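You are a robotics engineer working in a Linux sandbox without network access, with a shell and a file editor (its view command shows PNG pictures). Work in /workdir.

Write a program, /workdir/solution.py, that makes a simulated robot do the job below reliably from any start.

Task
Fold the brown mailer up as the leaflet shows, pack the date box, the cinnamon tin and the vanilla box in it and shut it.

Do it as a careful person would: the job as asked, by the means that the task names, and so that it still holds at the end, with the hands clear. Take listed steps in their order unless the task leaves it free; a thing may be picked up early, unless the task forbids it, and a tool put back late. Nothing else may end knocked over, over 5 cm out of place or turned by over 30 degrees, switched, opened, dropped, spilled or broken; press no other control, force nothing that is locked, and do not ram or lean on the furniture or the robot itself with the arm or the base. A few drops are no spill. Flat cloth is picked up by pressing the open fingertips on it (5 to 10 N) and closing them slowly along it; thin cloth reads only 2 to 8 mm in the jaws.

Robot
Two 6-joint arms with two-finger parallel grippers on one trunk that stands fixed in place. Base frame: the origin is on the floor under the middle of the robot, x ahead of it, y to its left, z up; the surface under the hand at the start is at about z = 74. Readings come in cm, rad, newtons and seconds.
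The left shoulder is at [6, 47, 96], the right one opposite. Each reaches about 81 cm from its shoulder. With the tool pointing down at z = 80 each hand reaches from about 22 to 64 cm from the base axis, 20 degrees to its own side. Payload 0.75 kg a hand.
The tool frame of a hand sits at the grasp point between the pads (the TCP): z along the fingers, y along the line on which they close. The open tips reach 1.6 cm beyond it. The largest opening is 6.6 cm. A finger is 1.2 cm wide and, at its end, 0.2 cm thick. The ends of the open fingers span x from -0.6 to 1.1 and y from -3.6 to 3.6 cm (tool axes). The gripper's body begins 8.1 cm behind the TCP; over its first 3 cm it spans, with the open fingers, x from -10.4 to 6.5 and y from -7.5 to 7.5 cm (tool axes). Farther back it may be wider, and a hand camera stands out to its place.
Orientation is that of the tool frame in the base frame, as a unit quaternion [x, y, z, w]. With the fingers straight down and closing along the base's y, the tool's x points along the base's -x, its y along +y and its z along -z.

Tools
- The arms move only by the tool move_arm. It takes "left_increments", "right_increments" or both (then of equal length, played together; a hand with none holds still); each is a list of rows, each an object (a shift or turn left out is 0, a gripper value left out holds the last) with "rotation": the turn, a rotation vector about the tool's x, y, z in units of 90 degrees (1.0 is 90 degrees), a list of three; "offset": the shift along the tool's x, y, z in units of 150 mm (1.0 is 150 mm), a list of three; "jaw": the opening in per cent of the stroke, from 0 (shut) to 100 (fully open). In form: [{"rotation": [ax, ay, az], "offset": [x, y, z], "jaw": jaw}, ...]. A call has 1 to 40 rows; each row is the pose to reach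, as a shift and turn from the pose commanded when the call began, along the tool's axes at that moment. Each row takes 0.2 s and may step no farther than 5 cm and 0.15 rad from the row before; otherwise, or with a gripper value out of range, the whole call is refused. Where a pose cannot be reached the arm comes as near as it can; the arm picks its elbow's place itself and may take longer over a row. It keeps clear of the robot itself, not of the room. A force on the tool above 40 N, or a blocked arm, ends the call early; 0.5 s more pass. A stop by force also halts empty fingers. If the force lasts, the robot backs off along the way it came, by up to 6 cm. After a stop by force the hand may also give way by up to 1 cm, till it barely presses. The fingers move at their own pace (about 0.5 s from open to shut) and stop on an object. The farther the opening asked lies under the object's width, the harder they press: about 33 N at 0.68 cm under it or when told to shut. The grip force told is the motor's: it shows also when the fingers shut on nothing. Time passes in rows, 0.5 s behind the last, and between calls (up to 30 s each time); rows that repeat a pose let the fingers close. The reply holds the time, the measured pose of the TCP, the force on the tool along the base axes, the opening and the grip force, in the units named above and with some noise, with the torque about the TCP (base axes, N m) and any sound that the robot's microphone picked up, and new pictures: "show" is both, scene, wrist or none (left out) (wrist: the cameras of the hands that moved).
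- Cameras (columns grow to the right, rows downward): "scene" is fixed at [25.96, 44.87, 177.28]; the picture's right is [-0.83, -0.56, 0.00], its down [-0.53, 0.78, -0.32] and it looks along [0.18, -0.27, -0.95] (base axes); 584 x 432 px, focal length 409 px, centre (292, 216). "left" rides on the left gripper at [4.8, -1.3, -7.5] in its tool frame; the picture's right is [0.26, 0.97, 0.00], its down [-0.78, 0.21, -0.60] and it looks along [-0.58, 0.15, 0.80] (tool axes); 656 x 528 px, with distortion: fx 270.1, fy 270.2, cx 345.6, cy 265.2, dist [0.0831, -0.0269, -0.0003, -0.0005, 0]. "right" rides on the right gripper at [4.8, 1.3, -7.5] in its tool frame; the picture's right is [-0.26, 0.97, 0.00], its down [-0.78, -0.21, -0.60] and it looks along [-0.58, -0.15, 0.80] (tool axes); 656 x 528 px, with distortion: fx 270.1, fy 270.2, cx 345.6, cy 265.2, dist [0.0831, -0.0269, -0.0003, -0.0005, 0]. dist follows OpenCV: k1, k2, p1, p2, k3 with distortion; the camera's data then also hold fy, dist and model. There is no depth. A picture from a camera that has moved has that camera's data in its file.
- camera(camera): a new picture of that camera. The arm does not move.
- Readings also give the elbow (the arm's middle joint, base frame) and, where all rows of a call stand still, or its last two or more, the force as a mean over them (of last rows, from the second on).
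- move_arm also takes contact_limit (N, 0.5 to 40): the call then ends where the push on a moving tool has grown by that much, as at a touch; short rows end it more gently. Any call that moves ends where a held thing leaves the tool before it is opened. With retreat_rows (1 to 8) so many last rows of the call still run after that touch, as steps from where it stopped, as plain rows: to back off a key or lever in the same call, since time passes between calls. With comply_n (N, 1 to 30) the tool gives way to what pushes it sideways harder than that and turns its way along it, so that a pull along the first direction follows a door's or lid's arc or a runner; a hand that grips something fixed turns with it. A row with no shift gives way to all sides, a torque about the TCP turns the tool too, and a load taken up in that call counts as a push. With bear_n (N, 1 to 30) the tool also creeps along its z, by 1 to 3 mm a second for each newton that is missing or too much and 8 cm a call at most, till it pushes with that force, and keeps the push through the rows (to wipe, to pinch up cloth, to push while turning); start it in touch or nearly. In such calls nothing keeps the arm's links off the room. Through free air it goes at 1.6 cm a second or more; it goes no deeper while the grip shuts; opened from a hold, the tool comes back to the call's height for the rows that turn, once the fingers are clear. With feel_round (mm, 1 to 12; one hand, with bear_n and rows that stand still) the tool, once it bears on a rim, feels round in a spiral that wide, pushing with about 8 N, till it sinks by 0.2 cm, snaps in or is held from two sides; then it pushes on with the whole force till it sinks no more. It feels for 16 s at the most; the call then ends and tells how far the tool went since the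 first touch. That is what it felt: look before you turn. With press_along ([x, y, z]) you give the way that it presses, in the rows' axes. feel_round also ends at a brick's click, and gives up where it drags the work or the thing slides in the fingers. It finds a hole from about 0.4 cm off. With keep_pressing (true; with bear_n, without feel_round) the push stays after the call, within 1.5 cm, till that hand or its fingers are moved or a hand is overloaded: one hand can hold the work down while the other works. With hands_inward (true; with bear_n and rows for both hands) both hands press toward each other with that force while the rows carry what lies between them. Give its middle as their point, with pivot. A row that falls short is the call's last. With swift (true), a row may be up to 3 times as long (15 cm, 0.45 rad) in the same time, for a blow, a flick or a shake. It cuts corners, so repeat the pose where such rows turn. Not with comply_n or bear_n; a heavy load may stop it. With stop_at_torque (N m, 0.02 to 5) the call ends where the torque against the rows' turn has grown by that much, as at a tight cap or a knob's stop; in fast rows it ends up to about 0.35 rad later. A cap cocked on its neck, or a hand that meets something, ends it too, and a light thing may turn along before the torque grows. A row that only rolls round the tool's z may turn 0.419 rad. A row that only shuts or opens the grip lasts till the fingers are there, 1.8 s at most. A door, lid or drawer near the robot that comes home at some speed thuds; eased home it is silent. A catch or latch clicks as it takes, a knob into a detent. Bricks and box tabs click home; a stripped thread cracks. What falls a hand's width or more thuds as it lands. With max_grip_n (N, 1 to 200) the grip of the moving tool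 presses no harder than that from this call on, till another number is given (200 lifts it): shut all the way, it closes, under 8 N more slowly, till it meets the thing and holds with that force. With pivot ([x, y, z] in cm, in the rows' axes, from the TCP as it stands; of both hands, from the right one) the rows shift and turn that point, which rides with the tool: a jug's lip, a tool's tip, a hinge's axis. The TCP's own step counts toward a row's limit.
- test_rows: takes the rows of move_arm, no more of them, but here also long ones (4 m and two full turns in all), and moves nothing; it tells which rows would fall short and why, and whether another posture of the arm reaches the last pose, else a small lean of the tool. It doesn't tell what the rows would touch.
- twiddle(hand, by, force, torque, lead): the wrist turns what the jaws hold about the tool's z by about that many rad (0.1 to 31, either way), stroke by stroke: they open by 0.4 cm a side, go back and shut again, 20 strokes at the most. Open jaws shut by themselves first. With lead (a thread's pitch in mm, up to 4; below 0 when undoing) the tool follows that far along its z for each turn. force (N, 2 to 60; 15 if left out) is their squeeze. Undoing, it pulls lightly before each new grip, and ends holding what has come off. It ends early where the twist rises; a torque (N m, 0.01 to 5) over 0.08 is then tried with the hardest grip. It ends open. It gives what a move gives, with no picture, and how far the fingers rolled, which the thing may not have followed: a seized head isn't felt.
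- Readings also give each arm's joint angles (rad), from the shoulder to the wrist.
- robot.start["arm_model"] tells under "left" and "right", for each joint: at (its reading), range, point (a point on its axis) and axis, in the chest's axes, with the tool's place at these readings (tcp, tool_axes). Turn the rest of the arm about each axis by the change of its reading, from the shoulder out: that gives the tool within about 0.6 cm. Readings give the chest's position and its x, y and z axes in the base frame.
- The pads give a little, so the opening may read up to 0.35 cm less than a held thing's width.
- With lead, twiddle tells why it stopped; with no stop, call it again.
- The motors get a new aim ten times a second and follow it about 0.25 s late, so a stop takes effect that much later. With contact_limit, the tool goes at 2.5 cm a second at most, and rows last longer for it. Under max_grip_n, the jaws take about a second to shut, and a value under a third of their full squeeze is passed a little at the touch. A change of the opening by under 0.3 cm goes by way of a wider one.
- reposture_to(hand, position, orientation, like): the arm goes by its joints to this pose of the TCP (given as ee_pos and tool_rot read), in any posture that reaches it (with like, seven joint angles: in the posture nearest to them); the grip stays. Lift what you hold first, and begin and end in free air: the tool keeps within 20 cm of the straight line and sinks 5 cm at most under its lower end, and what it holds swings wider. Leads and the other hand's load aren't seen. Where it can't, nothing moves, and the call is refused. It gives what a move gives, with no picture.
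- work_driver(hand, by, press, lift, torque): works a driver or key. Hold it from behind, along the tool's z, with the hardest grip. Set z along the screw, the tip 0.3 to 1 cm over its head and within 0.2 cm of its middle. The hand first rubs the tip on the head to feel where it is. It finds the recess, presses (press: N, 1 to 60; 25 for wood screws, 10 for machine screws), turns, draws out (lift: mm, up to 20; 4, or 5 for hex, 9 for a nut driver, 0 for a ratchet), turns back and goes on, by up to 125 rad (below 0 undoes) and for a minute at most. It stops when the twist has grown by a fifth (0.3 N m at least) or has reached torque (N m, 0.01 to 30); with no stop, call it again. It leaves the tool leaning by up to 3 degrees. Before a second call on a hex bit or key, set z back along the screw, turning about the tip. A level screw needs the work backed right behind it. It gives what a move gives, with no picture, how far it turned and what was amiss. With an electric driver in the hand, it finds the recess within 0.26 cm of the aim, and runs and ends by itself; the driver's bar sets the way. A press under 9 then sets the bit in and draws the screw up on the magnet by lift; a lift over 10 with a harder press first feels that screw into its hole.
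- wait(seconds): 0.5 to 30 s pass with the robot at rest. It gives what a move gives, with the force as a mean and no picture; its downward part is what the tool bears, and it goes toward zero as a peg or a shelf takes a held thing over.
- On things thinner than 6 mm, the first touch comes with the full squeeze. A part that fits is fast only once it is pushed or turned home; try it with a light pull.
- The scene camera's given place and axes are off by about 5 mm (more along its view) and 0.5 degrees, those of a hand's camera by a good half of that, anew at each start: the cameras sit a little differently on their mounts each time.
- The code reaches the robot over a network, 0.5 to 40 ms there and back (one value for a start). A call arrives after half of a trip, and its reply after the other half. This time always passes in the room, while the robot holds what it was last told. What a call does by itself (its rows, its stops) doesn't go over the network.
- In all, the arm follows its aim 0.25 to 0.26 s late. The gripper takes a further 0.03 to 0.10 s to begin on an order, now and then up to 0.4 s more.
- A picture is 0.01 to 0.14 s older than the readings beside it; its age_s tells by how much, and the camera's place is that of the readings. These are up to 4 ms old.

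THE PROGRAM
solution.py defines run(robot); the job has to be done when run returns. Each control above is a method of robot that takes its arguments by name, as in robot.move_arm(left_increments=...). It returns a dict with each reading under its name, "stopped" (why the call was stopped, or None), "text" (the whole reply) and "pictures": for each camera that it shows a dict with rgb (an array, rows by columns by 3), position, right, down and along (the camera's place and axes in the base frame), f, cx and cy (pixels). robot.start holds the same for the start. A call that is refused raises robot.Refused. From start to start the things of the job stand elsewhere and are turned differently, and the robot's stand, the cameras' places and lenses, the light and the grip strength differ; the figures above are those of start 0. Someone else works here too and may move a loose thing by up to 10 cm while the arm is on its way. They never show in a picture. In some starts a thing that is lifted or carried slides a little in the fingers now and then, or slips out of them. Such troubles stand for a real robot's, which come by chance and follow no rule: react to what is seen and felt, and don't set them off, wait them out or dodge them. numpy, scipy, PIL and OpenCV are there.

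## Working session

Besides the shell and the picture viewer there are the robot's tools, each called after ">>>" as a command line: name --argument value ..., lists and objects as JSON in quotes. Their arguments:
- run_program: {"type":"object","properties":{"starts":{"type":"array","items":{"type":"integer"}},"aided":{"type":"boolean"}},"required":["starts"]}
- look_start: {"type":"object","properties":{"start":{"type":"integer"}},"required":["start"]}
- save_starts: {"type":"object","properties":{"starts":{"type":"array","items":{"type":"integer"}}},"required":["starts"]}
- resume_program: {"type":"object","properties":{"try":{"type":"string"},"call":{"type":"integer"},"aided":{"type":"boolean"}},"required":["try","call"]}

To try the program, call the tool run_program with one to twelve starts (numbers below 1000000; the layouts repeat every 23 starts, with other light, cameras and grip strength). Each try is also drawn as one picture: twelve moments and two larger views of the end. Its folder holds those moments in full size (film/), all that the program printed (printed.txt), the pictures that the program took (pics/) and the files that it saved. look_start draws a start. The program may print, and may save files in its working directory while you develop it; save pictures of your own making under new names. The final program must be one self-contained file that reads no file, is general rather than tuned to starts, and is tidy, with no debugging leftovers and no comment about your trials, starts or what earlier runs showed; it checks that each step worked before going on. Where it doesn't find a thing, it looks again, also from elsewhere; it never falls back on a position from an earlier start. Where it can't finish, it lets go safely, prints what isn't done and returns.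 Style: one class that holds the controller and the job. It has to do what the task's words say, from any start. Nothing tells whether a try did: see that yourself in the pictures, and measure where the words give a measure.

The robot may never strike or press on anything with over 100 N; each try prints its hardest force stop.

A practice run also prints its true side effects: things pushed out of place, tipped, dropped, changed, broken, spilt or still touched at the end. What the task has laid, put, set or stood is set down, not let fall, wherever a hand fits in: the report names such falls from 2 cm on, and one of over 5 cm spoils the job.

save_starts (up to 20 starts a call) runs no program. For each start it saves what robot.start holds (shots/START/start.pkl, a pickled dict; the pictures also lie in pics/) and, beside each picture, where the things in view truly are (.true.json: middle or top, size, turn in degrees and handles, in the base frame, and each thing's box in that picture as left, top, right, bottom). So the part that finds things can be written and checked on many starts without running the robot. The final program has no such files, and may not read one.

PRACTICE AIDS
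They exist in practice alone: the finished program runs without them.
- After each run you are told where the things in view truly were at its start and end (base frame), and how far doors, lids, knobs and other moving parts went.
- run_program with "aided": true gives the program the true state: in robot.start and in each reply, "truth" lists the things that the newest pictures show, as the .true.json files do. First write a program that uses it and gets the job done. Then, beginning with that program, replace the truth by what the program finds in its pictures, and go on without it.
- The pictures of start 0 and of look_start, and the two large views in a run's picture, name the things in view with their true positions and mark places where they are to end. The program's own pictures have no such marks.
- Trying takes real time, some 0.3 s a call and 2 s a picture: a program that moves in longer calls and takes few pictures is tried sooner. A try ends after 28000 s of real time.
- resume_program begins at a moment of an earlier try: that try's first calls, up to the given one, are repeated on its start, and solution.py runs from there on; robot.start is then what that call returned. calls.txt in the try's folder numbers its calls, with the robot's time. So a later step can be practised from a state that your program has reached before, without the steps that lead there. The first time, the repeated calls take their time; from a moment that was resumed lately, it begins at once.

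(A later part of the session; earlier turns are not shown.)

View /workdir/dev/v1.png

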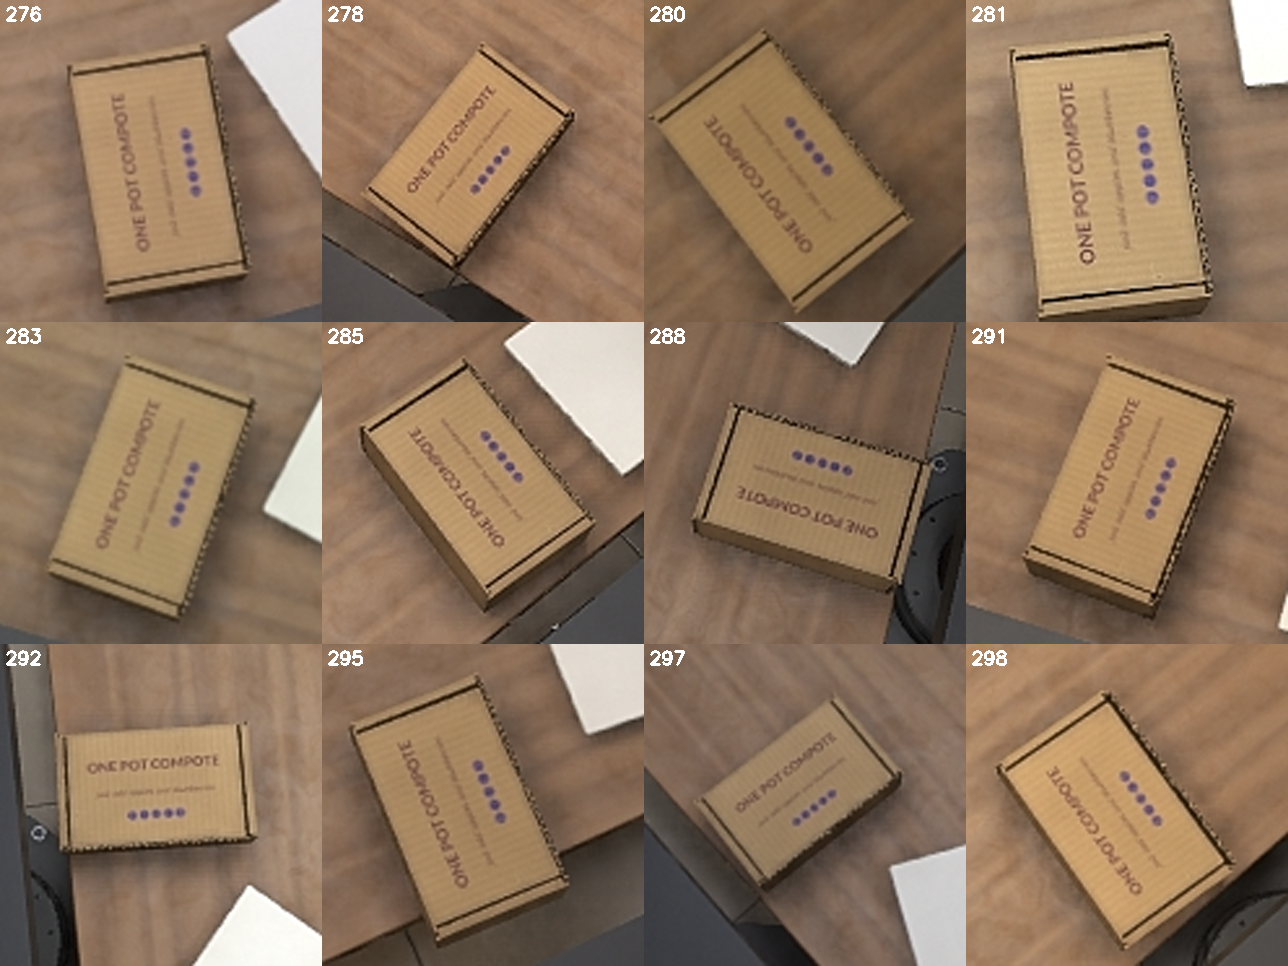

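View /workdir/dev/v.png

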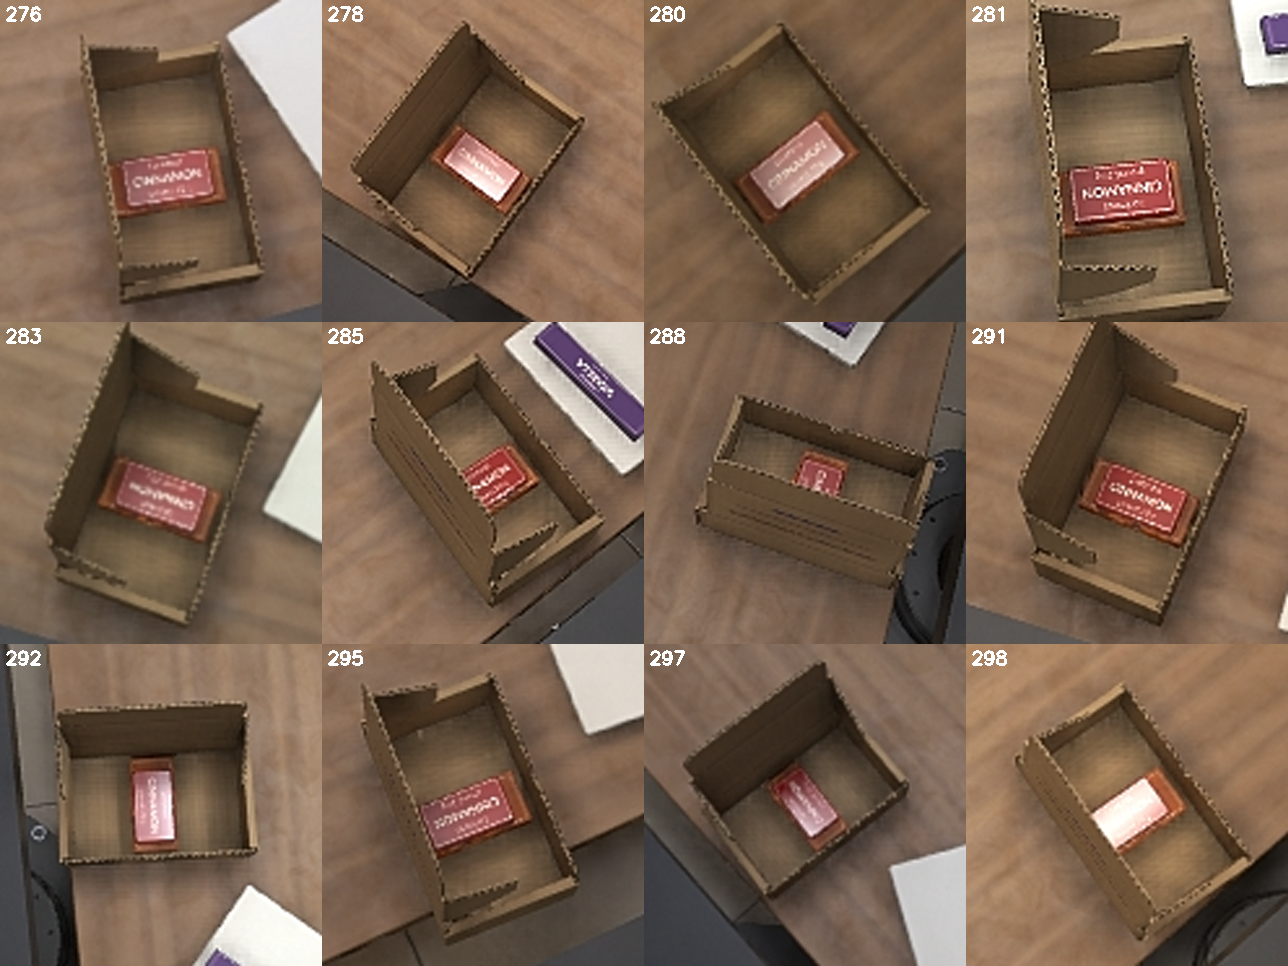

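```bash
cd /workdir && cmp solution.py dev/final_088.py && echo same && wc -l solution.py && ls | tail -20
```

```text
same
2185 solution.py
runs
shots
solution.py
src
src_ctx10a
src_ctx11a
src_ctx12a
src_ctx13a
src_ctx14a
src_ctx16a
src_ctx17a
src_ctx17b
src_ctx18a
src_ctx18b
src_ctx19a
src_ctx19b
src_ctx2
src_ctx20a
src_ctx9a
start0
```

>>> run_program --starts '[300,302,305,307,309,310,312,313,316,317,319,306]'

```text
start 300: the program ran to its end; ended at 800 s after 470 calls; force stops 0; side effects: none; picture: runs/089_start300/film.png
truly, at the start (base frame, cm): brown mailer middle [34.6, 19.7, 74.1], turned -80.0 degrees; date box middle [52.7, -15.7, 76.4], turned 149.0 degrees; brown mailer inside top [35.0, 19.8, 74.3], turned -80.0 degrees; cinnamon tin middle [48.8, -23.3, 76.4], turned 153.0 degrees; vanilla box middle [45.2, -30.1, 76.4], turned 156.0 degrees; brown mailer right outer wall middle [37.1, 6.0, 74.1], turned to -0.0 degrees (shut 90.0, open 0.0); brown mailer front wall middle [25.0, 18.0, 74.1], turned to 0.0 degrees (shut 90.0, open 0.0); brown mailer right front ear middle [27.4, 5.4, 74.1], turned to -0.0 degrees (shut 90.0, open 0.0); brown mailer right wall top middle [37.8, 2.0, 74.1], turned to 0.0 degrees (shut 90.0, open 0.0); brown mailer back wall middle [44.2, 21.5, 74.1], turned to -0.0 degrees (shut 90.0, open 0.0); brown mailer right back ear middle [46.4, 8.9, 74.1], turned to 0.0 degrees (shut 90.0, open 0.0); brown mailer right inner wall middle [38.5, -1.8, 74.1], turned to 0.0 degrees (shut 90.0, open 0.0); brown mailer left front ear middle [22.8, 30.5, 74.1], turned to -0.0 degrees (shut 90.0, open 0.0); brown mailer left outer wall middle [32.1, 33.5, 74.1], turned to 0.0 degrees (shut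 90.0, open 0.0); goods board middle [49.0, -22.8, 74.8], turned 152.0 degrees; brown mailer left back ear middle [41.8, 34.0, 74.1], turned to 0.0 degrees (shut 90.0, open 0.0)
truly, at the end (base frame, cm): brown mailer middle [33.5, 11.2, 74.1], turned -6.0 degrees; date box middle [33.2, 11.1, 75.1], turned -97.0 degrees; brown mailer inside top [33.6, 11.6, 74.3], turned -6.0 degrees; cinnamon tin middle [33.3, 11.3, 76.8], turned 83.0 degrees; vanilla box middle [33.0, 11.1, 78.4], turned -7.0 degrees; red napkin middle [65.3, 66.2, 77.5]
truly, parts that move: brown mailer right outer wall turns from 90 (shut) to 0 (open) degrees: -0 at the start, -5.1 to 90.4 on the way, 89.7 at the end; brown mailer front wall turns from 90 (shut) to 0 (open) degrees: 0 at the start, 0 to 89.8 on the way, 89.3 at the end; brown mailer right front ear turns from 90 (shut) to 0 (open) degrees: -0 at the start, -0 to 152.7 on the way, 89.6 at the end; brown mailer right wall top turns from 90 (shut) to 0 (open) degrees: 0 at the start, -1.2 to 98.7 on the way, 80.6 at the end; brown mailer back wall turns from 90 (shut) to 0 (open) degrees: -0 at the start, -0.5 to 93.9 on the way, 91 at the end; brown mailer right back ear turns from 90 (shut) to 0 (open) degrees: 0 at the start, -72.4 to 149.7 on the way, 89.6 at the end; brown mailer right inner wall turns from 90 (shut) to 0 (open) degrees: 0 at the start, -0.9 to 111 on the way, 98.7 at the end; brown mailer left front ear turns from 90 (shut) to 0 (open) degrees: -0 at the start, -0 to 159.5 on the way, 89.6 at the end
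The mailer is folded, packed and shut.

start 302: the program ran to its end; ended at 810 s after 489 calls; force stops 0; side effects: none; picture: runs/089_start302/film.png
truly, at the start (base frame, cm): brown mailer middle [27.9, 23.3, 74.1], turned -86.0 degrees; date box middle [44.2, -33.7, 76.4], turned -3.0 degrees; brown mailer inside top [28.3, 23.3, 74.3], turned -86.0 degrees; cinnamon tin middle [44.2, -25.2, 76.4], turned 0.0 degrees; vanilla box middle [44.2, -17.5, 76.4], turned 3.0 degrees; brown mailer right outer wall middle [28.8, 9.3, 74.1], turned to 0.0 degrees (shut 90.0, open 0.0); brown mailer right back ear middle [38.3, 11.2, 74.1], turned to 0.0 degrees (shut 90.0, open 0.0); brown mailer right wall top middle [29.0, 5.3, 74.1], turned to 0.0 degrees (shut 90.0, open 0.0); brown mailer back wall middle [37.7, 23.9, 74.1], turned to -0.0 degrees (shut 90.0, open 0.0); brown mailer right inner wall middle [29.3, 1.4, 74.1], turned to 0.0 degrees (shut 90.0, open 0.0); brown mailer right front ear middle [19.0, 9.9, 74.1], turned to -0.0 degrees (shut 90.0, open 0.0); brown mailer right lid wing middle [48.0, 12.6, 74.1], turned to 0.0 degrees (shut 90.0, open 0.0); goods board middle [44.2, -25.7, 74.8], turned 0.0 degrees; brown mailer front wall middle [18.1, 22.6, 74.1], turned to 0.0 degrees (shut 90.0, open 0.0); brown mailer lid middle [47.3, 24.5, 74.1], turned to -0.0 degrees (shut 90.0, open 0.0); brown mailer left back ear middle [36.7, 36.6, 74.1], turned to 0.0 degrees (shut 90.0, open 0.0)
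truly, at the end (base frame, cm): brown mailer middle [33.4, 11.0, 74.1], turned -5.0 degrees; date box middle [33.0, 10.9, 75.1], turned -95.0 degrees; brown mailer inside top [33.5, 11.4, 74.3], turned -5.0 degrees; cinnamon tin middle [33.1, 11.0, 76.8], turned -94.0 degrees; vanilla box middle [32.9, 10.6, 78.4], turned -4.0 degrees; red napkin middle [55.3, 66.2, 77.5]; blue tea towel middle [60.7, 69.4, 75.9]; linen basket middle [62.7, 67.3, 77.2], turned 0.0 degrees; green dish cloth middle [68.9, 67.7, 77.2]
truly, parts that move: brown mailer right outer wall turns from 90 (shut) to 0 (open) degrees: 0 at the start, -4.9 to 90.4 on the way, 89.7 at the end; brown mailer right back ear turns from 90 (shut) to 0 (open) degrees: 0 at the start, -72.6 to 149.8 on the way, 89.6 at the end; brown mailer right wall top turns from 90 (shut) to 0 (open) degrees: 0 at the start, -1.1 to 98.3 on the way, 81.7 at the end; brown mailer back wall turns from 90 (shut) to 0 (open) degrees: -0 at the start, -0.3 to 94.3 on the way, 91 at the end; brown mailer right inner wall turns from 90 (shut) to 0 (open) degrees: 0 at the start, -0.8 to 108 on the way, 97.7 at the end; brown mailer right front ear turns from 90 (shut) to 0 (open) degrees: -0 at the start, -0 to 155.1 on the way, 89.6 at the end; brown mailer right lid wing turns from 90 (shut) to 0 (open) degrees: 0 at the start, 0 to 161.5 on the way, 96.4 at the end; brown mailer front wall turns from 90 (shut) to 0 (open) degrees: 0 at the start, 0 to 91.7 on the way, 89.3 at the end
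The mailer is folded, packed and shut.

start 305: the program ran to its end; ended at 820 s after 495 calls; force stops 0; side effects: none; picture: runs/089_start305/film.png
truly, at the start (base frame, cm): brown mailer middle [40.2, 24.0, 74.1], turned -69.0 degrees; date box middle [46.9, -15.6, 76.4], turned 92.0 degrees; brown mailer inside top [40.6, 24.2, 74.3], turned -69.0 degrees; cinnamon tin middle [38.4, -16.4, 76.4], turned 96.0 degrees; vanilla box middle [30.8, -17.1, 76.4], turned 99.0 degrees; brown mailer front wall middle [31.1, 20.5, 74.1], turned to 0.0 degrees (shut 90.0, open 0.0); goods board middle [38.9, -16.4, 74.8], turned 95.0 degrees; brown mailer right front ear middle [35.7, 8.7, 74.1], turned to -0.0 degrees (shut 90.0, open 0.0); brown mailer right outer wall middle [45.2, 10.9, 74.1], turned to 0.0 degrees (shut 90.0, open 0.0); brown mailer back wall middle [49.4, 27.5, 74.1], turned to -0.0 degrees (shut 90.0, open 0.0); brown mailer left front ear middle [26.6, 32.5, 74.1], turned to -0.0 degrees (shut 90.0, open 0.0); brown mailer left outer wall middle [35.2, 37.1, 74.1], turned to 0.0 degrees (shut 90.0, open 0.0); brown mailer right wall top middle [46.6, 7.2, 74.1], turned to 0.0 degrees (shut 90.0, open 0.0); brown mailer right back ear middle [53.8, 15.5, 74.1], turned to 0.0 degrees (shut 90.0, open 0.0); brown mailer left wall top middle [33.8, 40.8, 74.1], turned to 0.0 degrees (shut 90.0, open 0.0); brown mailer left back ear middle [44.7, 39.4, 74.1], turned to 0.0 degrees (shut 90.0, open 0.0)
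truly, at the end (base frame, cm): brown mailer middle [33.3, 12.3, 74.1], turned -3.0 degrees; date box middle [33.2, 12.6, 75.1], turned 87.0 degrees; brown mailer inside top [33.4, 12.7, 74.3], turned -3.0 degrees; cinnamon tin middle [33.4, 12.5, 76.8], turned 87.0 degrees; vanilla box middle [33.1, 11.9, 78.4], turned -3.0 degrees; red napkin middle [65.3, 66.2, 77.5]
truly, parts that move: brown mailer front wall turns from 90 (shut) to 0 (open) degrees: 0 at the start, -0.4 to 91 on the way, 87 at the end; brown mailer right front ear turns from 90 (shut) to 0 (open) degrees: -0 at the start, -0 to 151.1 on the way, 89.6 at the end; brown mailer right outer wall turns from 90 (shut) to 0 (open) degrees: 0 at the start, -5 to 90.4 on the way, 89.7 at the end; brown mailer back wall turns from 90 (shut) to 0 (open) degrees: -0 at the start, -0 to 158.8 on the way, 91.1 at the end; brown mailer left front ear turns from 90 (shut) to 0 (open) degrees: -0 at the start, -0 to 155.9 on the way, 89.6 at the end; brown mailer left outer wall turns from 90 (shut) to 0 (open) degrees: 0 at the start, -0.3 to 90.4 on the way, 89.8 at the end; brown mailer right wall top turns from 90 (shut) to 0 (open) degrees: 0 at the start, -1.2 to 98.2 on the way, 83.2 at the end; brown mailer right back ear turns from 90 (shut) to 0 (open) degrees: 0 at the start, -72.2 to 150 on the way, 89.6 at the end
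Trouble in getting the date box packed: the date box has slid too far
The mailer is folded, packed and shut.

start 307: the program ran to its end; ended at 797 s after 466 calls; force stops 0; side effects: none; picture: runs/089_start307/film.png
truly, at the start (base frame, cm): brown mailer middle [32.4, 17.5, 74.1], turned -90.0 degrees; date box middle [42.5, -25.0, 76.4], turned -128.0 degrees; brown mailer inside top [32.8, 17.5, 74.3], turned -90.0 degrees; cinnamon tin middle [49.5, -29.8, 76.4], turned -124.0 degrees; vanilla box middle [55.9, -34.1, 76.4], turned -121.0 degrees; goods board middle [49.1, -29.5, 74.8], turned -124.0 degrees; brown mailer right outer wall middle [32.5, 3.5, 74.1], turned to 0.0 degrees (shut 90.0, open 0.0); brown mailer right front ear middle [22.8, 4.7, 74.1], turned to 0.0 degrees (shut 90.0, open 0.0); brown mailer right wall top middle [32.5, -0.5, 74.1], turned to 0.0 degrees (shut 90.0, open 0.0); brown mailer front wall middle [22.6, 17.5, 74.1], turned to 0.0 degrees (shut 90.0, open 0.0); brown mailer right inner wall middle [32.5, -4.4, 74.1], turned to 0.0 degrees (shut 90.0, open 0.0); brown mailer right back ear middle [42.1, 4.8, 74.1], turned to 0.0 degrees (shut 90.0, open 0.0); brown mailer back wall middle [42.2, 17.6, 74.1], turned to -0.0 degrees (shut 90.0, open 0.0); brown mailer right lid wing middle [51.9, 5.7, 74.1], turned to 0.0 degrees (shut 90.0, open 0.0); brown mailer left front ear middle [22.6, 30.2, 74.1], turned to -0.0 degrees (shut 90.0, open 0.0); brown mailer left outer wall middle [32.3, 31.5, 74.1], turned to 0.0 degrees (shut 90.0, open 0.0)
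truly, at the end (base frame, cm): brown mailer middle [33.4, 11.5, 74.1], turned -6.0 degrees; date box middle [33.2, 11.8, 75.1], turned -95.0 degrees; brown mailer inside top [33.4, 11.9, 74.3], turned -6.0 degrees; cinnamon tin middle [33.2, 11.7, 76.8], turned -96.0 degrees; vanilla box middle [33.0, 11.5, 78.4], turned 173.0 degrees; red napkin middle [65.3, 61.2, 77.5]; goods board middle [49.1, -29.5, 74.8], turned -124.0 degrees
truly, parts that move: brown mailer right outer wall turns from 90 (shut) to 0 (open) degrees: 0 at the start, -6.3 to 90.4 on the way, 89.7 at the end; brown mailer right front ear turns from 90 (shut) to 0 (open) degrees: 0 at the start, 0 to 155.1 on the way, 89.7 at the end; brown mailer right wall top turns from 90 (shut) to 0 (open) degrees: 0 at the start, -1.3 to 98.1 on the way, 81.6 at the end; brown mailer front wall turns from 90 (shut) to 0 (open) degrees: 0 at the start, 0 to 90.7 on the way, 88.6 at the end; brown mailer right inner wall turns from 90 (shut) to 0 (open) degrees: 0 at the start, -1 to 108.5 on the way, 97.8 at the end; brown mailer right back ear turns from 90 (shut) to 0 (open) degrees: 0 at the start, -74.1 to 151.2 on the way, 89.6 at the end; brown mailer back wall turns from 90 (shut) to 0 (open) degrees: -0 at the start, -0.3 to 94.7 on the way, 91.1 at the end; brown mailer right lid wing turns from 90 (shut) to 0 (open) degrees: 0 at the start, 0 to 162.7 on the way, 97.1 at the end
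The mailer is folded, packed and shut.

start 309: the program ran to its end; ended at 832 s after 504 calls; force stops 0; side effects: none; picture: runs/089_start309/film.png
truly, at the start (base frame, cm): brown mailer middle [44.5, 27.1, 74.1], turned -57.0 degrees; date box middle [48.1, -24.2, 76.4], turned 55.0 degrees; brown mailer inside top [44.8, 27.3, 74.3], turned -57.0 degrees; cinnamon tin middle [40.8, -19.8, 76.4], turned 59.0 degrees; vanilla box middle [34.3, -15.8, 76.4], turned 62.0 degrees; brown mailer front wall middle [36.3, 21.7, 74.1], turned to 0.0 degrees (shut 90.0, open 0.0); brown mailer right front ear middle [43.4, 11.1, 74.1], turned to -0.0 degrees (shut 90.0, open 0.0); goods board middle [41.3, -20.0, 74.8], turned 58.0 degrees; brown mailer right outer wall middle [52.2, 15.4, 74.1], turned to 0.0 degrees (shut 90.0, open 0.0); brown mailer left front ear middle [29.4, 32.4, 74.1], turned to -0.0 degrees (shut 90.0, open 0.0); brown mailer right wall top middle [54.4, 12.1, 74.1], turned to 0.0 degrees (shut 90.0, open 0.0); brown mailer left outer wall middle [36.8, 38.8, 74.1], turned to 0.0 degrees (shut 90.0, open 0.0); brown mailer back wall middle [52.7, 32.5, 74.1], turned to -0.0 degrees (shut 90.0, open 0.0); brown mailer right inner wall middle [56.5, 8.8, 74.1], turned to 0.0 degrees (shut 90.0, open 0.0); brown mailer right back ear middle [59.6, 21.8, 74.1], turned to 0.0 degrees (shut 90.0, open 0.0); brown mailer left wall top middle [34.6, 42.1, 74.1], turned to 0.0 degrees (shut 90.0, open 0.0)
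truly, at the end (base frame, cm): brown mailer middle [33.1, 11.6, 74.1], turned -3.0 degrees; brown mailer inside top [33.2, 12.0, 74.3], turned -3.0 degrees; cinnamon tin middle [33.1, 11.6, 76.8], turned 89.0 degrees; vanilla box middle [33.4, 11.0, 78.4], turned -2.0 degrees; red napkin middle [65.3, 71.2, 77.5]
truly, parts that move: brown mailer front wall turns from 90 (shut) to 0 (open) degrees: 0 at the start, 0 to 91.5 on the way, 88.1 at the end; brown mailer right front ear turns from 90 (shut) to 0 (open) degrees: -0 at the start, -0 to 156.5 on the way, 89.7 at the end; brown mailer right outer wall turns from 90 (shut) to 0 (open) degrees: 0 at the start, -6.8 to 90.4 on the way, 89.7 at the end; brown mailer left front ear turns from 90 (shut) to 0 (open) degrees: -0 at the start, -0 to 164.7 on the way, 89.8 at the end; brown mailer right wall top turns from 90 (shut) to 0 (open) degrees: 0 at the start, -1 to 98.6 on the way, 81.2 at the end; brown mailer left outer wall turns from 90 (shut) to 0 (open) degrees: 0 at the start, -0.6 to 90.4 on the way, 89.7 at the end; brown mailer back wall turns from 90 (shut) to 0 (open) degrees: -0 at the start, -0 to 154.4 on the way, 91.1 at the end; brown mailer right inner wall turns from 90 (shut) to 0 (open) degrees: 0 at the start, -0.7 to 101.6 on the way, 98.2 at the end
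Trouble in getting the left wing folded: the mailer has been moved
Trouble in getting the left wing folded: the mailer has been moved
The mailer is folded, packed and shut.

start 310: the program ran to its end; ended at 812 s after 483 calls; force stops 0; side effects: none; picture: runs/089_start310/film.png
truly, at the start (base frame, cm): brown mailer middle [32.0, 24.9, 74.1], turned -60.0 degrees; date box middle [36.3, -14.5, 76.4], turned -120.0 degrees; brown mailer inside top [32.4, 25.1, 74.3], turned -60.0 degrees; cinnamon tin middle [43.8, -18.3, 76.4], turned -117.0 degrees; vanilla box middle [50.7, -21.8, 76.4], turned -114.0 degrees; goods board middle [43.4, -18.1, 74.8], turned -117.0 degrees; brown mailer right inner wall middle [42.9, 5.9, 74.1], turned to 0.0 degrees (shut 90.0, open 0.0); brown mailer back wall middle [40.6, 29.8, 74.1], turned to -0.0 degrees (shut 90.0, open 0.0); brown mailer right wall top middle [40.9, 9.3, 74.1], turned to 0.0 degrees (shut 90.0, open 0.0); brown mailer right outer wall middle [38.9, 12.8, 74.1], turned to 0.0 degrees (shut 90.0, open 0.0); brown mailer right back ear middle [46.7, 18.6, 74.1], turned to 0.0 degrees (shut 90.0, open 0.0); brown mailer front wall middle [23.5, 20.1, 74.1], turned to 0.0 degrees (shut 90.0, open 0.0); brown mailer right front ear middle [29.9, 9.1, 74.1], turned to -0.0 degrees (shut 90.0, open 0.0); brown mailer left outer wall middle [25.1, 37.1, 74.1], turned to 0.0 degrees (shut 90.0, open 0.0); brown mailer lid middle [48.9, 34.5, 74.1], turned to -0.0 degrees (shut 90.0, open 0.0); brown mailer left back ear middle [34.1, 40.8, 74.1], turned to 0.0 degrees (shut 90.0, open 0.0)
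truly, at the end (base frame, cm): brown mailer middle [33.4, 11.4, 74.1], turned -4.0 degrees; date box middle [33.4, 11.8, 75.1], turned -93.0 degrees; brown mailer inside top [33.4, 11.8, 74.3], turned -4.0 degrees; cinnamon tin middle [33.3, 11.4, 76.8], turned -93.0 degrees; vanilla box middle [33.0, 10.8, 78.4], turned 177.0 degrees; red napkin middle [55.3, 71.2, 77.5]; blue tea towel middle [60.7, 74.4, 75.9]; linen basket middle [62.7, 72.3, 77.2], turned 0.0 degrees
truly, parts that move: brown mailer right inner wall turns from 90 (shut) to 0 (open) degrees: 0 at the start, -0.7 to 110.8 on the way, 99 at the end; brown mailer back wall turns from 90 (shut) to 0 (open) degrees: -0 at the start, -0.5 to 93.4 on the way, 91.1 at the end; brown mailer right wall top turns from 90 (shut) to 0 (open) degrees: 0 at the start, -1 to 98.9 on the way, 80.3 at the end; brown mailer right outer wall turns from 90 (shut) to 0 (open) degrees: 0 at the start, -5.1 to 90.4 on the way, 89.7 at the end; brown mailer right back ear turns from 90 (shut) to 0 (open) degrees: 0 at the start, -72 to 151 on the way, 89.6 at the end; brown mailer front wall turns from 90 (shut) to 0 (open) degrees: 0 at the start, 0 to 91.1 on the way, 89.3 at the end; brown mailer right front ear turns from 90 (shut) to 0 (open) degrees: -0 at the start, -0 to 150.2 on the way, 89.6 at the end; brown mailer left outer wall turns from 90 (shut) to 0 (open) degrees: 0 at the start, -1 to 90.4 on the way, 89.7 at the end
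The mailer is folded, packed and shut.

start 312: the program ran to its end; ended at 405 s after 321 calls; force stops 0; side effects: none; picture: runs/089_start312/film.png
truly, at the start (base frame, cm): brown mailer middle [38.0, 10.7, 74.1], turned -59.0 degrees; date box middle [46.3, -38.8, 76.4], turned 73.0 degrees; brown mailer inside top [38.4, 10.9, 74.3], turned -59.0 degrees; cinnamon tin middle [38.0, -36.8, 76.4], turned 76.0 degrees; vanilla box middle [30.5, -34.9, 76.4], turned 79.0 degrees; goods board middle [38.5, -36.9, 74.8], turned 76.0 degrees; brown mailer front wall middle [29.7, 5.6, 74.1], turned to 0.0 degrees (shut 90.0, open 0.0); brown mailer right front ear middle [36.4, -5.2, 74.1], turned to -0.0 degrees (shut 90.0, open 0.0); brown mailer left front ear middle [23.2, 16.6, 74.1], turned to -0.0 degrees (shut 90.0, open 0.0); brown mailer right outer wall middle [45.3, -1.3, 74.1], turned to 0.0 degrees (shut 90.0, open 0.0); brown mailer right wall top middle [47.3, -4.7, 74.1], turned to 0.0 degrees (shut 90.0, open 0.0); brown mailer left outer wall middle [30.8, 22.7, 74.1], turned to 0.0 degrees (shut 90.0, open 0.0); brown mailer right inner wall middle [49.4, -8.1, 74.1], turned to 0.0 degrees (shut 90.0, open 0.0); brown mailer back wall middle [46.4, 15.8, 74.1], turned to -0.0 degrees (shut 90.0, open 0.0); brown mailer left wall top middle [28.7, 26.1, 74.1], turned to 0.0 degrees (shut 90.0, open 0.0); brown mailer right back ear middle [52.9, 4.8, 74.1], turned to 0.0 degrees (shut 90.0, open 0.0)
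truly, at the end (base frame, cm): brown mailer middle [36.9, 17.9, 74.1], turned -62.0 degrees; date box middle [46.3, -38.8, 76.4], turned 73.0 degrees; brown mailer inside top [37.3, 18.1, 74.3], turned -62.0 degrees; cinnamon tin middle [38.0, -36.8, 76.4], turned 76.0 degrees; vanilla box middle [30.5, -34.9, 76.4], turned 79.0 degrees; goods board middle [38.5, -36.9, 74.8], turned 76.0 degrees; brown mailer left inner wall middle [26.6, 37.3, 74.2], turned to 0.2 degrees (shut 90.0, open 0.0); brown mailer left back ear middle [39.5, 33.6, 75.2], turned to 22.5 degrees (shut 90.0, open 0.0); brown mailer left wall top middle [28.4, 33.8, 74.2], turned to 0.2 degrees (shut 90.0, open 0.0); brown mailer left lid wing middle [48.5, 37.6, 74.2], turned to 0.0 degrees (shut 90.0, open 0.0); brown mailer left outer wall middle [30.3, 30.3, 74.2], turned to 0.2 degrees (shut 90.0, open 0.0); red napkin middle [65.3, 56.2, 77.5]
truly, parts that move: brown mailer front wall turns from 90 (shut) to 0 (open) degrees: 0 at the start, 0 to 0 on the way, 0 at the end; brown mailer right front ear turns from 90 (shut) to 0 (open) degrees: -0 at the start, -0 to 2.8 on the way, 1.4 at the end; brown mailer left front ear turns from 90 (shut) to 0 (open) degrees: -0 at the start, -0 to -0 on the way, 0 at the end; brown mailer right outer wall turns from 90 (shut) to 0 (open) degrees: 0 at the start, -0.1 to 3 on the way, 1.5 at the end; brown mailer right wall top turns from 90 (shut) to 0 (open) degrees: 0 at the start, 0 to 1.4 on the way, 0.2 at the end; brown mailer left outer wall turns from 90 (shut) to 0 (open) degrees: 0 at the start, -0.8 to 0.3 on the way, 0.2 at the end; brown mailer right inner wall turns from 90 (shut) to 0 (open) degrees: 0 at the start, -0.7 to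 0.2 on the way, 0 at the end; brown mailer back wall turns from 90 (shut) to 0 (open) degrees: -0 at the start, -0.6 to 0.5 on the way, 0 at the end
Trouble in getting the back wall up: the mailer has no clear way
Trouble in getting the back wall up: the mailer has no clear way
Trouble in getting the back wall up: the mailer has no clear way
Trouble in getting the back wall up: the mailer has no clear way
Trouble in getting the back wall up: the mailer has no clear way
Trouble in getting the back wall up: the mailer has no clear way
Trouble in getting the back wall up: the mailer has no clear way
Not done: the back wall up, the left wall locked, the right wall locked, the right wing folded, the left wing folded, the date box packed, the cinnamon tin packed, the vanilla box packed, the lid shut

start 313: the program ran to its end; ended at 776 s after 458 calls; force stops 0; side effects: none; picture: runs/089_start313/film.png
truly, at the start (base frame, cm): brown mailer middle [34.1, 19.9, 74.1], turned -79.0 degrees; date box middle [45.3, -16.5, 76.4], turned 170.0 degrees; brown mailer inside top [34.5, 20.0, 74.3], turned -79.0 degrees; cinnamon tin middle [44.2, -24.9, 76.4], turned 173.0 degrees; vanilla box middle [43.3, -32.6, 76.4], turned 176.0 degrees; brown mailer right outer wall middle [36.8, 6.2, 74.1], turned to -0.0 degrees (shut 90.0, open 0.0); brown mailer right front ear middle [27.1, 5.5, 74.1], turned to -0.0 degrees (shut 90.0, open 0.0); brown mailer right inner wall middle [38.4, -1.6, 74.1], turned to 0.0 degrees (shut 90.0, open 0.0); goods board middle [44.3, -24.4, 74.8], turned 173.0 degrees; brown mailer right wall top middle [37.6, 2.3, 74.1], turned to 0.0 degrees (shut 90.0, open 0.0); brown mailer front wall middle [24.5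, 18.0, 74.1], turned to 0.0 degrees (shut 90.0, open 0.0); brown mailer right back ear middle [46.1, 9.3, 74.1], turned to 0.0 degrees (shut 90.0, open 0.0); brown mailer back wall middle [43.7, 21.8, 74.1], turned to -0.0 degrees (shut 90.0, open 0.0); brown mailer right lid wing middle [55.5, 12.0, 74.1], turned to 0.0 degrees (shut 90.0, open 0.0); brown mailer left front ear middle [22.2, 30.6, 74.1], turned to -0.0 degrees (shut 90.0, open 0.0); brown mailer left outer wall middle [31.4, 33.7, 74.1], turned to 0.0 degrees (shut 90.0, open 0.0)
truly, at the end (base frame, cm): brown mailer middle [33.7, 11.3, 74.1], turned -5.0 degrees; date box middle [33.7, 11.0, 75.1], turned 84.0 degrees; brown mailer inside top [33.7, 11.7, 74.3], turned -5.0 degrees; red napkin middle [65.3, 66.2, 77.5]
truly, parts that move: brown mailer right outer wall turns from 90 (shut) to 0 (open) degrees: -0 at the start, -6.9 to 90.4 on the way, 89.7 at the end; brown mailer right front ear turns from 90 (shut) to 0 (open) degrees: -0 at the start, -0 to 155.3 on the way, 89.5 at the end; brown mailer right inner wall turns from 90 (shut) to 0 (open) degrees: 0 at the start, -0.8 to 107.3 on the way, 95.9 at the end; brown mailer right wall top turns from 90 (shut) to 0 (open) degrees: 0 at the start, -1.1 to 97.1 on the way, 83.5 at the end; brown mailer front wall turns from 90 (shut) to 0 (open) degrees: 0 at the start, 0 to 90.8 on the way, 86.5 at the end; brown mailer right back ear turns from 90 (shut) to 0 (open) degrees: 0 at the start, -74.1 to 150.4 on the way, 89.6 at the end; brown mailer back wall turns from 90 (shut) to 0 (open) degrees: -0 at the start, -0.2 to 94.2 on the way, 91 at the end; brown mailer right lid wing turns from 90 (shut) to 0 (open) degrees: 0 at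 the start, 0 to 162.8 on the way, 97.2 at the end
The mailer is folded, packed and shut.

start 316: the program ran to its end; ended at 785 s after 467 calls; force stops 0; side effects: none; picture: runs/089_start316/film.png
truly, at the start (base frame, cm): brown mailer middle [38.0, 22.5, 74.1], turned -66.0 degrees; date box middle [46.7, -31.0, 76.4], turned 15.0 degrees; brown mailer inside top [38.3, 22.7, 74.3], turned -66.0 degrees; cinnamon tin middle [44.1, -22.9, 76.4], turned 18.0 degrees; vanilla box middle [41.8, -15.6, 76.4], turned 21.0 degrees; brown mailer right outer wall middle [43.7, 9.7, 74.1], turned to 0.0 degrees (shut 90.0, open 0.0); brown mailer right front ear middle [34.4, 6.9, 74.1], turned to -0.0 degrees (shut 90.0, open 0.0); brown mailer front wall middle [29.1, 18.5, 74.1], turned to 0.0 degrees (shut 90.0, open 0.0); brown mailer right wall top middle [45.3, 6.1, 74.1], turned to 0.0 degrees (shut 90.0, open 0.0); brown mailer right back ear middle [52.0, 14.8, 74.1], turned to 0.0 degrees (shut 90.0, open 0.0); brown mailer back wall middle [46.9, 26.5, 74.1], turned to -0.0 degrees (shut 90.0, open 0.0); brown mailer right inner wall middle [46.9, 2.5, 74.1], turned to 0.0 degrees (shut 90.0, open 0.0); goods board middle [44.3, -23.4, 74.8], turned 18.0 degrees; brown mailer left front ear middle [23.9, 30.2, 74.1], turned to -0.0 degrees (shut 90.0, open 0.0); brown mailer left outer wall middle [32.2, 35.3, 74.1], turned to 0.0 degrees (shut 90.0, open 0.0); brown mailer right lid wing middle [60.6, 19.6, 74.1], turned to 0.0 degrees (shut 90.0, open 0.0)
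truly, at the end (base frame, cm): brown mailer middle [33.1, 11.9, 74.1], turned -3.0 degrees; brown mailer inside top [33.1, 12.3, 74.3], turned -3.0 degrees; vanilla box middle [32.9, 11.5, 78.4], turned -3.0 degrees; red napkin middle [65.3, 66.2, 77.5]
truly, parts that move: brown mailer right outer wall turns from 90 (shut) to 0 (open) degrees: 0 at the start, -6 to 90.4 on the way, 89.7 at the end; brown mailer right front ear turns from 90 (shut) to 0 (open) degrees: -0 at the start, -0 to 157.2 on the way, 89.6 at the end; brown mailer front wall turns from 90 (shut) to 0 (open) degrees: 0 at the start, -0.1 to 91 on the way, 89.2 at the end; brown mailer right wall top turns from 90 (shut) to 0 (open) degrees: 0 at the start, -1.1 to 98.4 on the way, 81.6 at the end; brown mailer right back ear turns from 90 (shut) to 0 (open) degrees: 0 at the start, -73.4 to 149.7 on the way, 89.6 at the end; brown mailer back wall turns from 90 (shut) to 0 (open) degrees: -0 at the start, -0.1 to 93.2 on the way, 91.1 at the end; brown mailer right inner wall turns from 90 (shut) to 0 (open) degrees: 0 at the start, -0.8 to 100.8 on the way, 97.7 at the end; brown mailer left front ear turns from 90 (shut) to 0 (open) degrees: -0 at the start, -0 to 158.2 on the way, 89.6 at the end
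The mailer is folded, packed and shut.

start 317: the program ran to its end; ended at 809 s after 490 calls; force stops 0; side effects: none; picture: runs/089_start317/film.png
truly, at the start (base frame, cm): brown mailer middle [34.2, 29.3, 74.1], turned -57.0 degrees; date box middle [47.3, -12.5, 76.4], turned 178.0 degrees; brown mailer inside top [34.6, 29.6, 74.3], turned -57.0 degrees; cinnamon tin middle [47.4, -21.0, 76.4], turned -179.0 degrees; vanilla box middle [47.6, -28.7, 76.4], turned -176.0 degrees; goods board middle [47.4, -20.5, 74.8], turned -179.0 degrees; brown mailer right outer wall middle [41.9, 17.6, 74.1], turned to 0.0 degrees (shut 90.0, open 0.0); brown mailer front wall middle [26.0, 24.0, 74.1], turned to 0.0 degrees (shut 90.0, open 0.0); brown mailer right front ear middle [33.1, 13.4, 74.1], turned to -0.0 degrees (shut 90.0, open 0.0); brown mailer right wall top middle [44.0, 14.3, 74.1], turned to 0.0 degrees (shut 90.0, open 0.0); brown mailer back wall middle [42.4, 34.7, 74.1], turned to -0.0 degrees (shut 90.0, open 0.0); brown mailer right back ear middle [49.3, 23.9, 74.1], turned to 0.0 degrees (shut 90.0, open 0.0); brown mailer right inner wall middle [46.2, 11.0, 74.1], turned to 0.0 degrees (shut 90.0, open 0.0); brown mailer left front ear middle [19.2, 34.8, 74.1], turned to -0.0 degrees (shut 90.0, open 0.0); brown mailer left outer wall middle [26.6, 41.1, 74.1], turned to 0.0 degrees (shut 90.0, open 0.0); brown mailer left back ear middle [35.4, 45.3, 74.1], turned to 0.0 degrees (shut 90.0, open 0.0)
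truly, at the end (base frame, cm): brown mailer middle [33.8, 12.5, 74.1], turned -4.0 degrees; brown mailer inside top [33.9, 12.9, 74.3], turned -4.0 degrees; red napkin middle [60.3, 71.2, 77.5]; blue tea towel middle [65.7, 74.4, 75.9]
truly, parts that move: brown mailer right outer wall turns from 90 (shut) to 0 (open) degrees: 0 at the start, -4.8 to 90.4 on the way, 89.7 at the end; brown mailer front wall turns from 90 (shut) to 0 (open) degrees: 0 at the start, 0 to 90.5 on the way, 87.9 at the end; brown mailer right front ear turns from 90 (shut) to 0 (open) degrees: -0 at the start, -0 to 159.7 on the way, 89.7 at the end; brown mailer right wall top turns from 90 (shut) to 0 (open) degrees: 0 at the start, -1.1 to 98.6 on the way, 81 at the end; brown mailer back wall turns from 90 (shut) to 0 (open) degrees: -0 at the start, -0.1 to 93.1 on the way, 91.1 at the end; brown mailer right back ear turns from 90 (shut) to 0 (open) degrees: 0 at the start, -72.3 to 153.2 on the way, 89.6 at the end; brown mailer right inner wall turns from 90 (shut) to 0 (open) degrees: 0 at the start, -0.8 to 106.8 on the way, 98.4 at the end; brown mailer left front ear turns from 90 (shut) to 0 (open) degrees: -0 at the start, -0 to 159.1 on the way, 89.7 at the end
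The mailer is folded, packed and shut.

start 319: the program ran to its end; ended at 808 s after 483 calls; force stops 0; side effects: none; picture: runs/089_start319/film.png
truly, at the start (base frame, cm): brown mailer middle [41.3, 29.7, 74.1], turned -54.0 degrees; date box middle [35.8, -9.9, 76.4], turned 178.0 degrees; brown mailer inside top [41.6, 30.0, 74.3], turned -54.0 degrees; cinnamon tin middle [36.0, -18.4, 76.4], turned -178.0 degrees; vanilla box middle [36.2, -26.1, 76.4], turned -175.0 degrees; goods board middle [36.0, -17.9, 74.8], turned -178.0 degrees; brown mailer front wall middle [33.4, 24.0, 74.1], turned to 0.0 degrees (shut 90.0, open 0.0); brown mailer right front ear middle [41.0, 13.7, 74.1], turned to -0.0 degrees (shut 90.0, open 0.0); brown mailer right outer wall middle [49.5, 18.4, 74.1], turned to 0.0 degrees (shut 90.0, open 0.0); brown mailer left front ear middle [25.9, 34.3, 74.1], turned to -0.0 degrees (shut 90.0, open 0.0); brown mailer right wall top middle [51.9, 15.2, 74.1], turned to 0.0 degrees (shut 90.0, open 0.0); brown mailer right inner wall middle [54.2, 12.0, 74.1], turned to 0.0 degrees (shut 90.0, open 0.0); brown mailer left outer wall middle [33.0, 41.0, 74.1], turned to 0.0 degrees (shut 90.0, open 0.0); brown mailer back wall middle [49.2, 35.5, 74.1], turned to -0.0 degrees (shut 90.0, open 0.0); brown mailer right back ear middle [56.6, 25.1, 74.1], turned to 0.0 degrees (shut 90.0, open 0.0); brown mailer left wall top middle [30.7, 44.2, 74.1], turned to 0.0 degrees (shut 90.0, open 0.0)
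truly, at the end (base frame, cm): brown mailer middle [34.0, 11.8, 74.1], turned -4.0 degrees; date box middle [34.0, 11.8, 75.1], turned 86.0 degrees; brown mailer inside top [34.0, 12.2, 74.3], turned -4.0 degrees; cinnamon tin middle [34.0, 12.0, 76.8], turned -94.0 degrees; vanilla box middle [34.1, 11.3, 78.4], turned 176.0 degrees; red napkin middle [60.3, 76.2, 77.5]
truly, parts that move: brown mailer front wall turns from 90 (shut) to 0 (open) degrees: 0 at the start, 0 to 90.9 on the way, 89 at the end; brown mailer right front ear turns from 90 (shut) to 0 (open) degrees: -0 at the start, -0 to 156.4 on the way, 89.6 at the end; brown mailer right outer wall turns from 90 (shut) to 0 (open) degrees: 0 at the start, -5.4 to 90.4 on the way, 89.7 at the end; brown mailer left front ear turns from 90 (shut) to 0 (open) degrees: -0 at the start, -0 to 152.4 on the way, 89.6 at the end; brown mailer right wall top turns from 90 (shut) to 0 (open) degrees: 0 at the start, -1.3 to 98.6 on the way, 80.6 at the end; brown mailer right inner wall turns from 90 (shut) to 0 (open) degrees: 0 at the start, -1 to 106.9 on the way, 98.7 at the end; brown mailer left outer wall turns from 90 (shut) to 0 (open) degrees: 0 at the start, 0 to 90.4 on the way, 89.7 at the end; brown mailer back wall turns from 90 (shut) to 0 (open) degrees: -0 at the start, -0.6 to 91.7 on the way, 91.1 at the end
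The mailer is folded, packed and shut.

start 306: the program ran to its end; ended at 910 s after 562 calls; force stops 0; side effects: none; picture: runs/089_start306/film.png
truly, at the start (base frame, cm): brown mailer middle [27.4, 32.5, 74.1], turned -93.0 degrees; date box middle [42.8, -5.3, 76.4], turned 164.0 degrees; brown mailer inside top [27.8, 32.4, 74.3], turned -93.0 degrees; cinnamon tin middle [40.9, -13.6, 76.4], turned 167.0 degrees; vanilla box middle [39.2, -21.1, 76.4], turned 170.0 degrees; brown mailer lid middle [46.8, 31.6, 74.1], turned to -0.0 degrees (shut 90.0, open 0.0); brown mailer back wall middle [37.2, 32.0, 74.1], turned to -0.0 degrees (shut 90.0, open 0.0); brown mailer left lid wing middle [47.4, 43.5, 74.1], turned to 0.0 degrees (shut 90.0, open 0.0); goods board middle [41.0, -13.1, 74.8], turned 167.0 degrees; brown mailer left back ear middle [37.7, 44.8, 74.1], turned to 0.0 degrees (shut 90.0, open 0.0); brown mailer tuck flap middle [56.1, 31.2, 74.1], turned to -0.0 degrees (shut 90.0, open 0.0); brown mailer right lid wing middle [46.3, 19.6, 74.1], turned to 0.0 degrees (shut 90.0, open 0.0); brown mailer right back ear middle [36.5, 19.3, 74.1], turned to 0.0 degrees (shut 90.0, open 0.0); brown mailer left outer wall middle [28.1, 46.5, 74.1], turned to 0.0 degrees (shut 90.0, open 0.0); brown mailer left wall top middle [28.2, 50.4, 74.1], turned to 0.0 degrees (shut 90.0, open 0.0); brown mailer right outer wall middle [26.8, 18.5, 74.1], turned to 0.0 degrees (shut 90.0, open 0.0)
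truly, at the end (base frame, cm): brown mailer middle [33.4, 12.3, 74.1], turned -3.0 degrees; date box middle [33.2, 12.3, 75.1], turned -93.0 degrees; brown mailer inside top [33.4, 12.7, 74.3], turned -3.0 degrees; red napkin middle [60.3, 76.2, 77.5]
truly, parts that move: brown mailer lid turns from 90 (shut) to 0 (open) degrees: -0 at the start, -5.5 to 91.2 on the way, 91.2 at the end; brown mailer back wall turns from 90 (shut) to 0 (open) degrees: -0 at the start, -0.6 to 110.4 on the way, 91.1 at the end; brown mailer left lid wing turns from 90 (shut) to 0 (open) degrees: 0 at the start, 0 to 149.5 on the way, 89.2 at the end; brown mailer left back ear turns from 90 (shut) to 0 (open) degrees: 0 at the start, -50.6 to 149.7 on the way, 89.6 at the end; brown mailer tuck flap turns from 90 (shut) to 0 (open) degrees: -0 at the start, -0.3 to 111.4 on the way, 88.5 at the end; brown mailer right lid wing turns from 90 (shut) to 0 (open) degrees: 0 at the start, 0 to 160.2 on the way, 95.6 at the end; brown mailer right back ear turns from 90 (shut) to 0 (open) degrees: 0 at the start, -57.7 to 148.2 on the way, 89.6 at the end; brown mailer left outer wall turns from 90 (shut) to 0 (open) degrees: 0 at the start, -0.3 to 90.4 on the way, 89.7 at the end
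Trouble in getting the back wall up: the right hand cannot get to its work
The mailer is folded, packed and shut.
```

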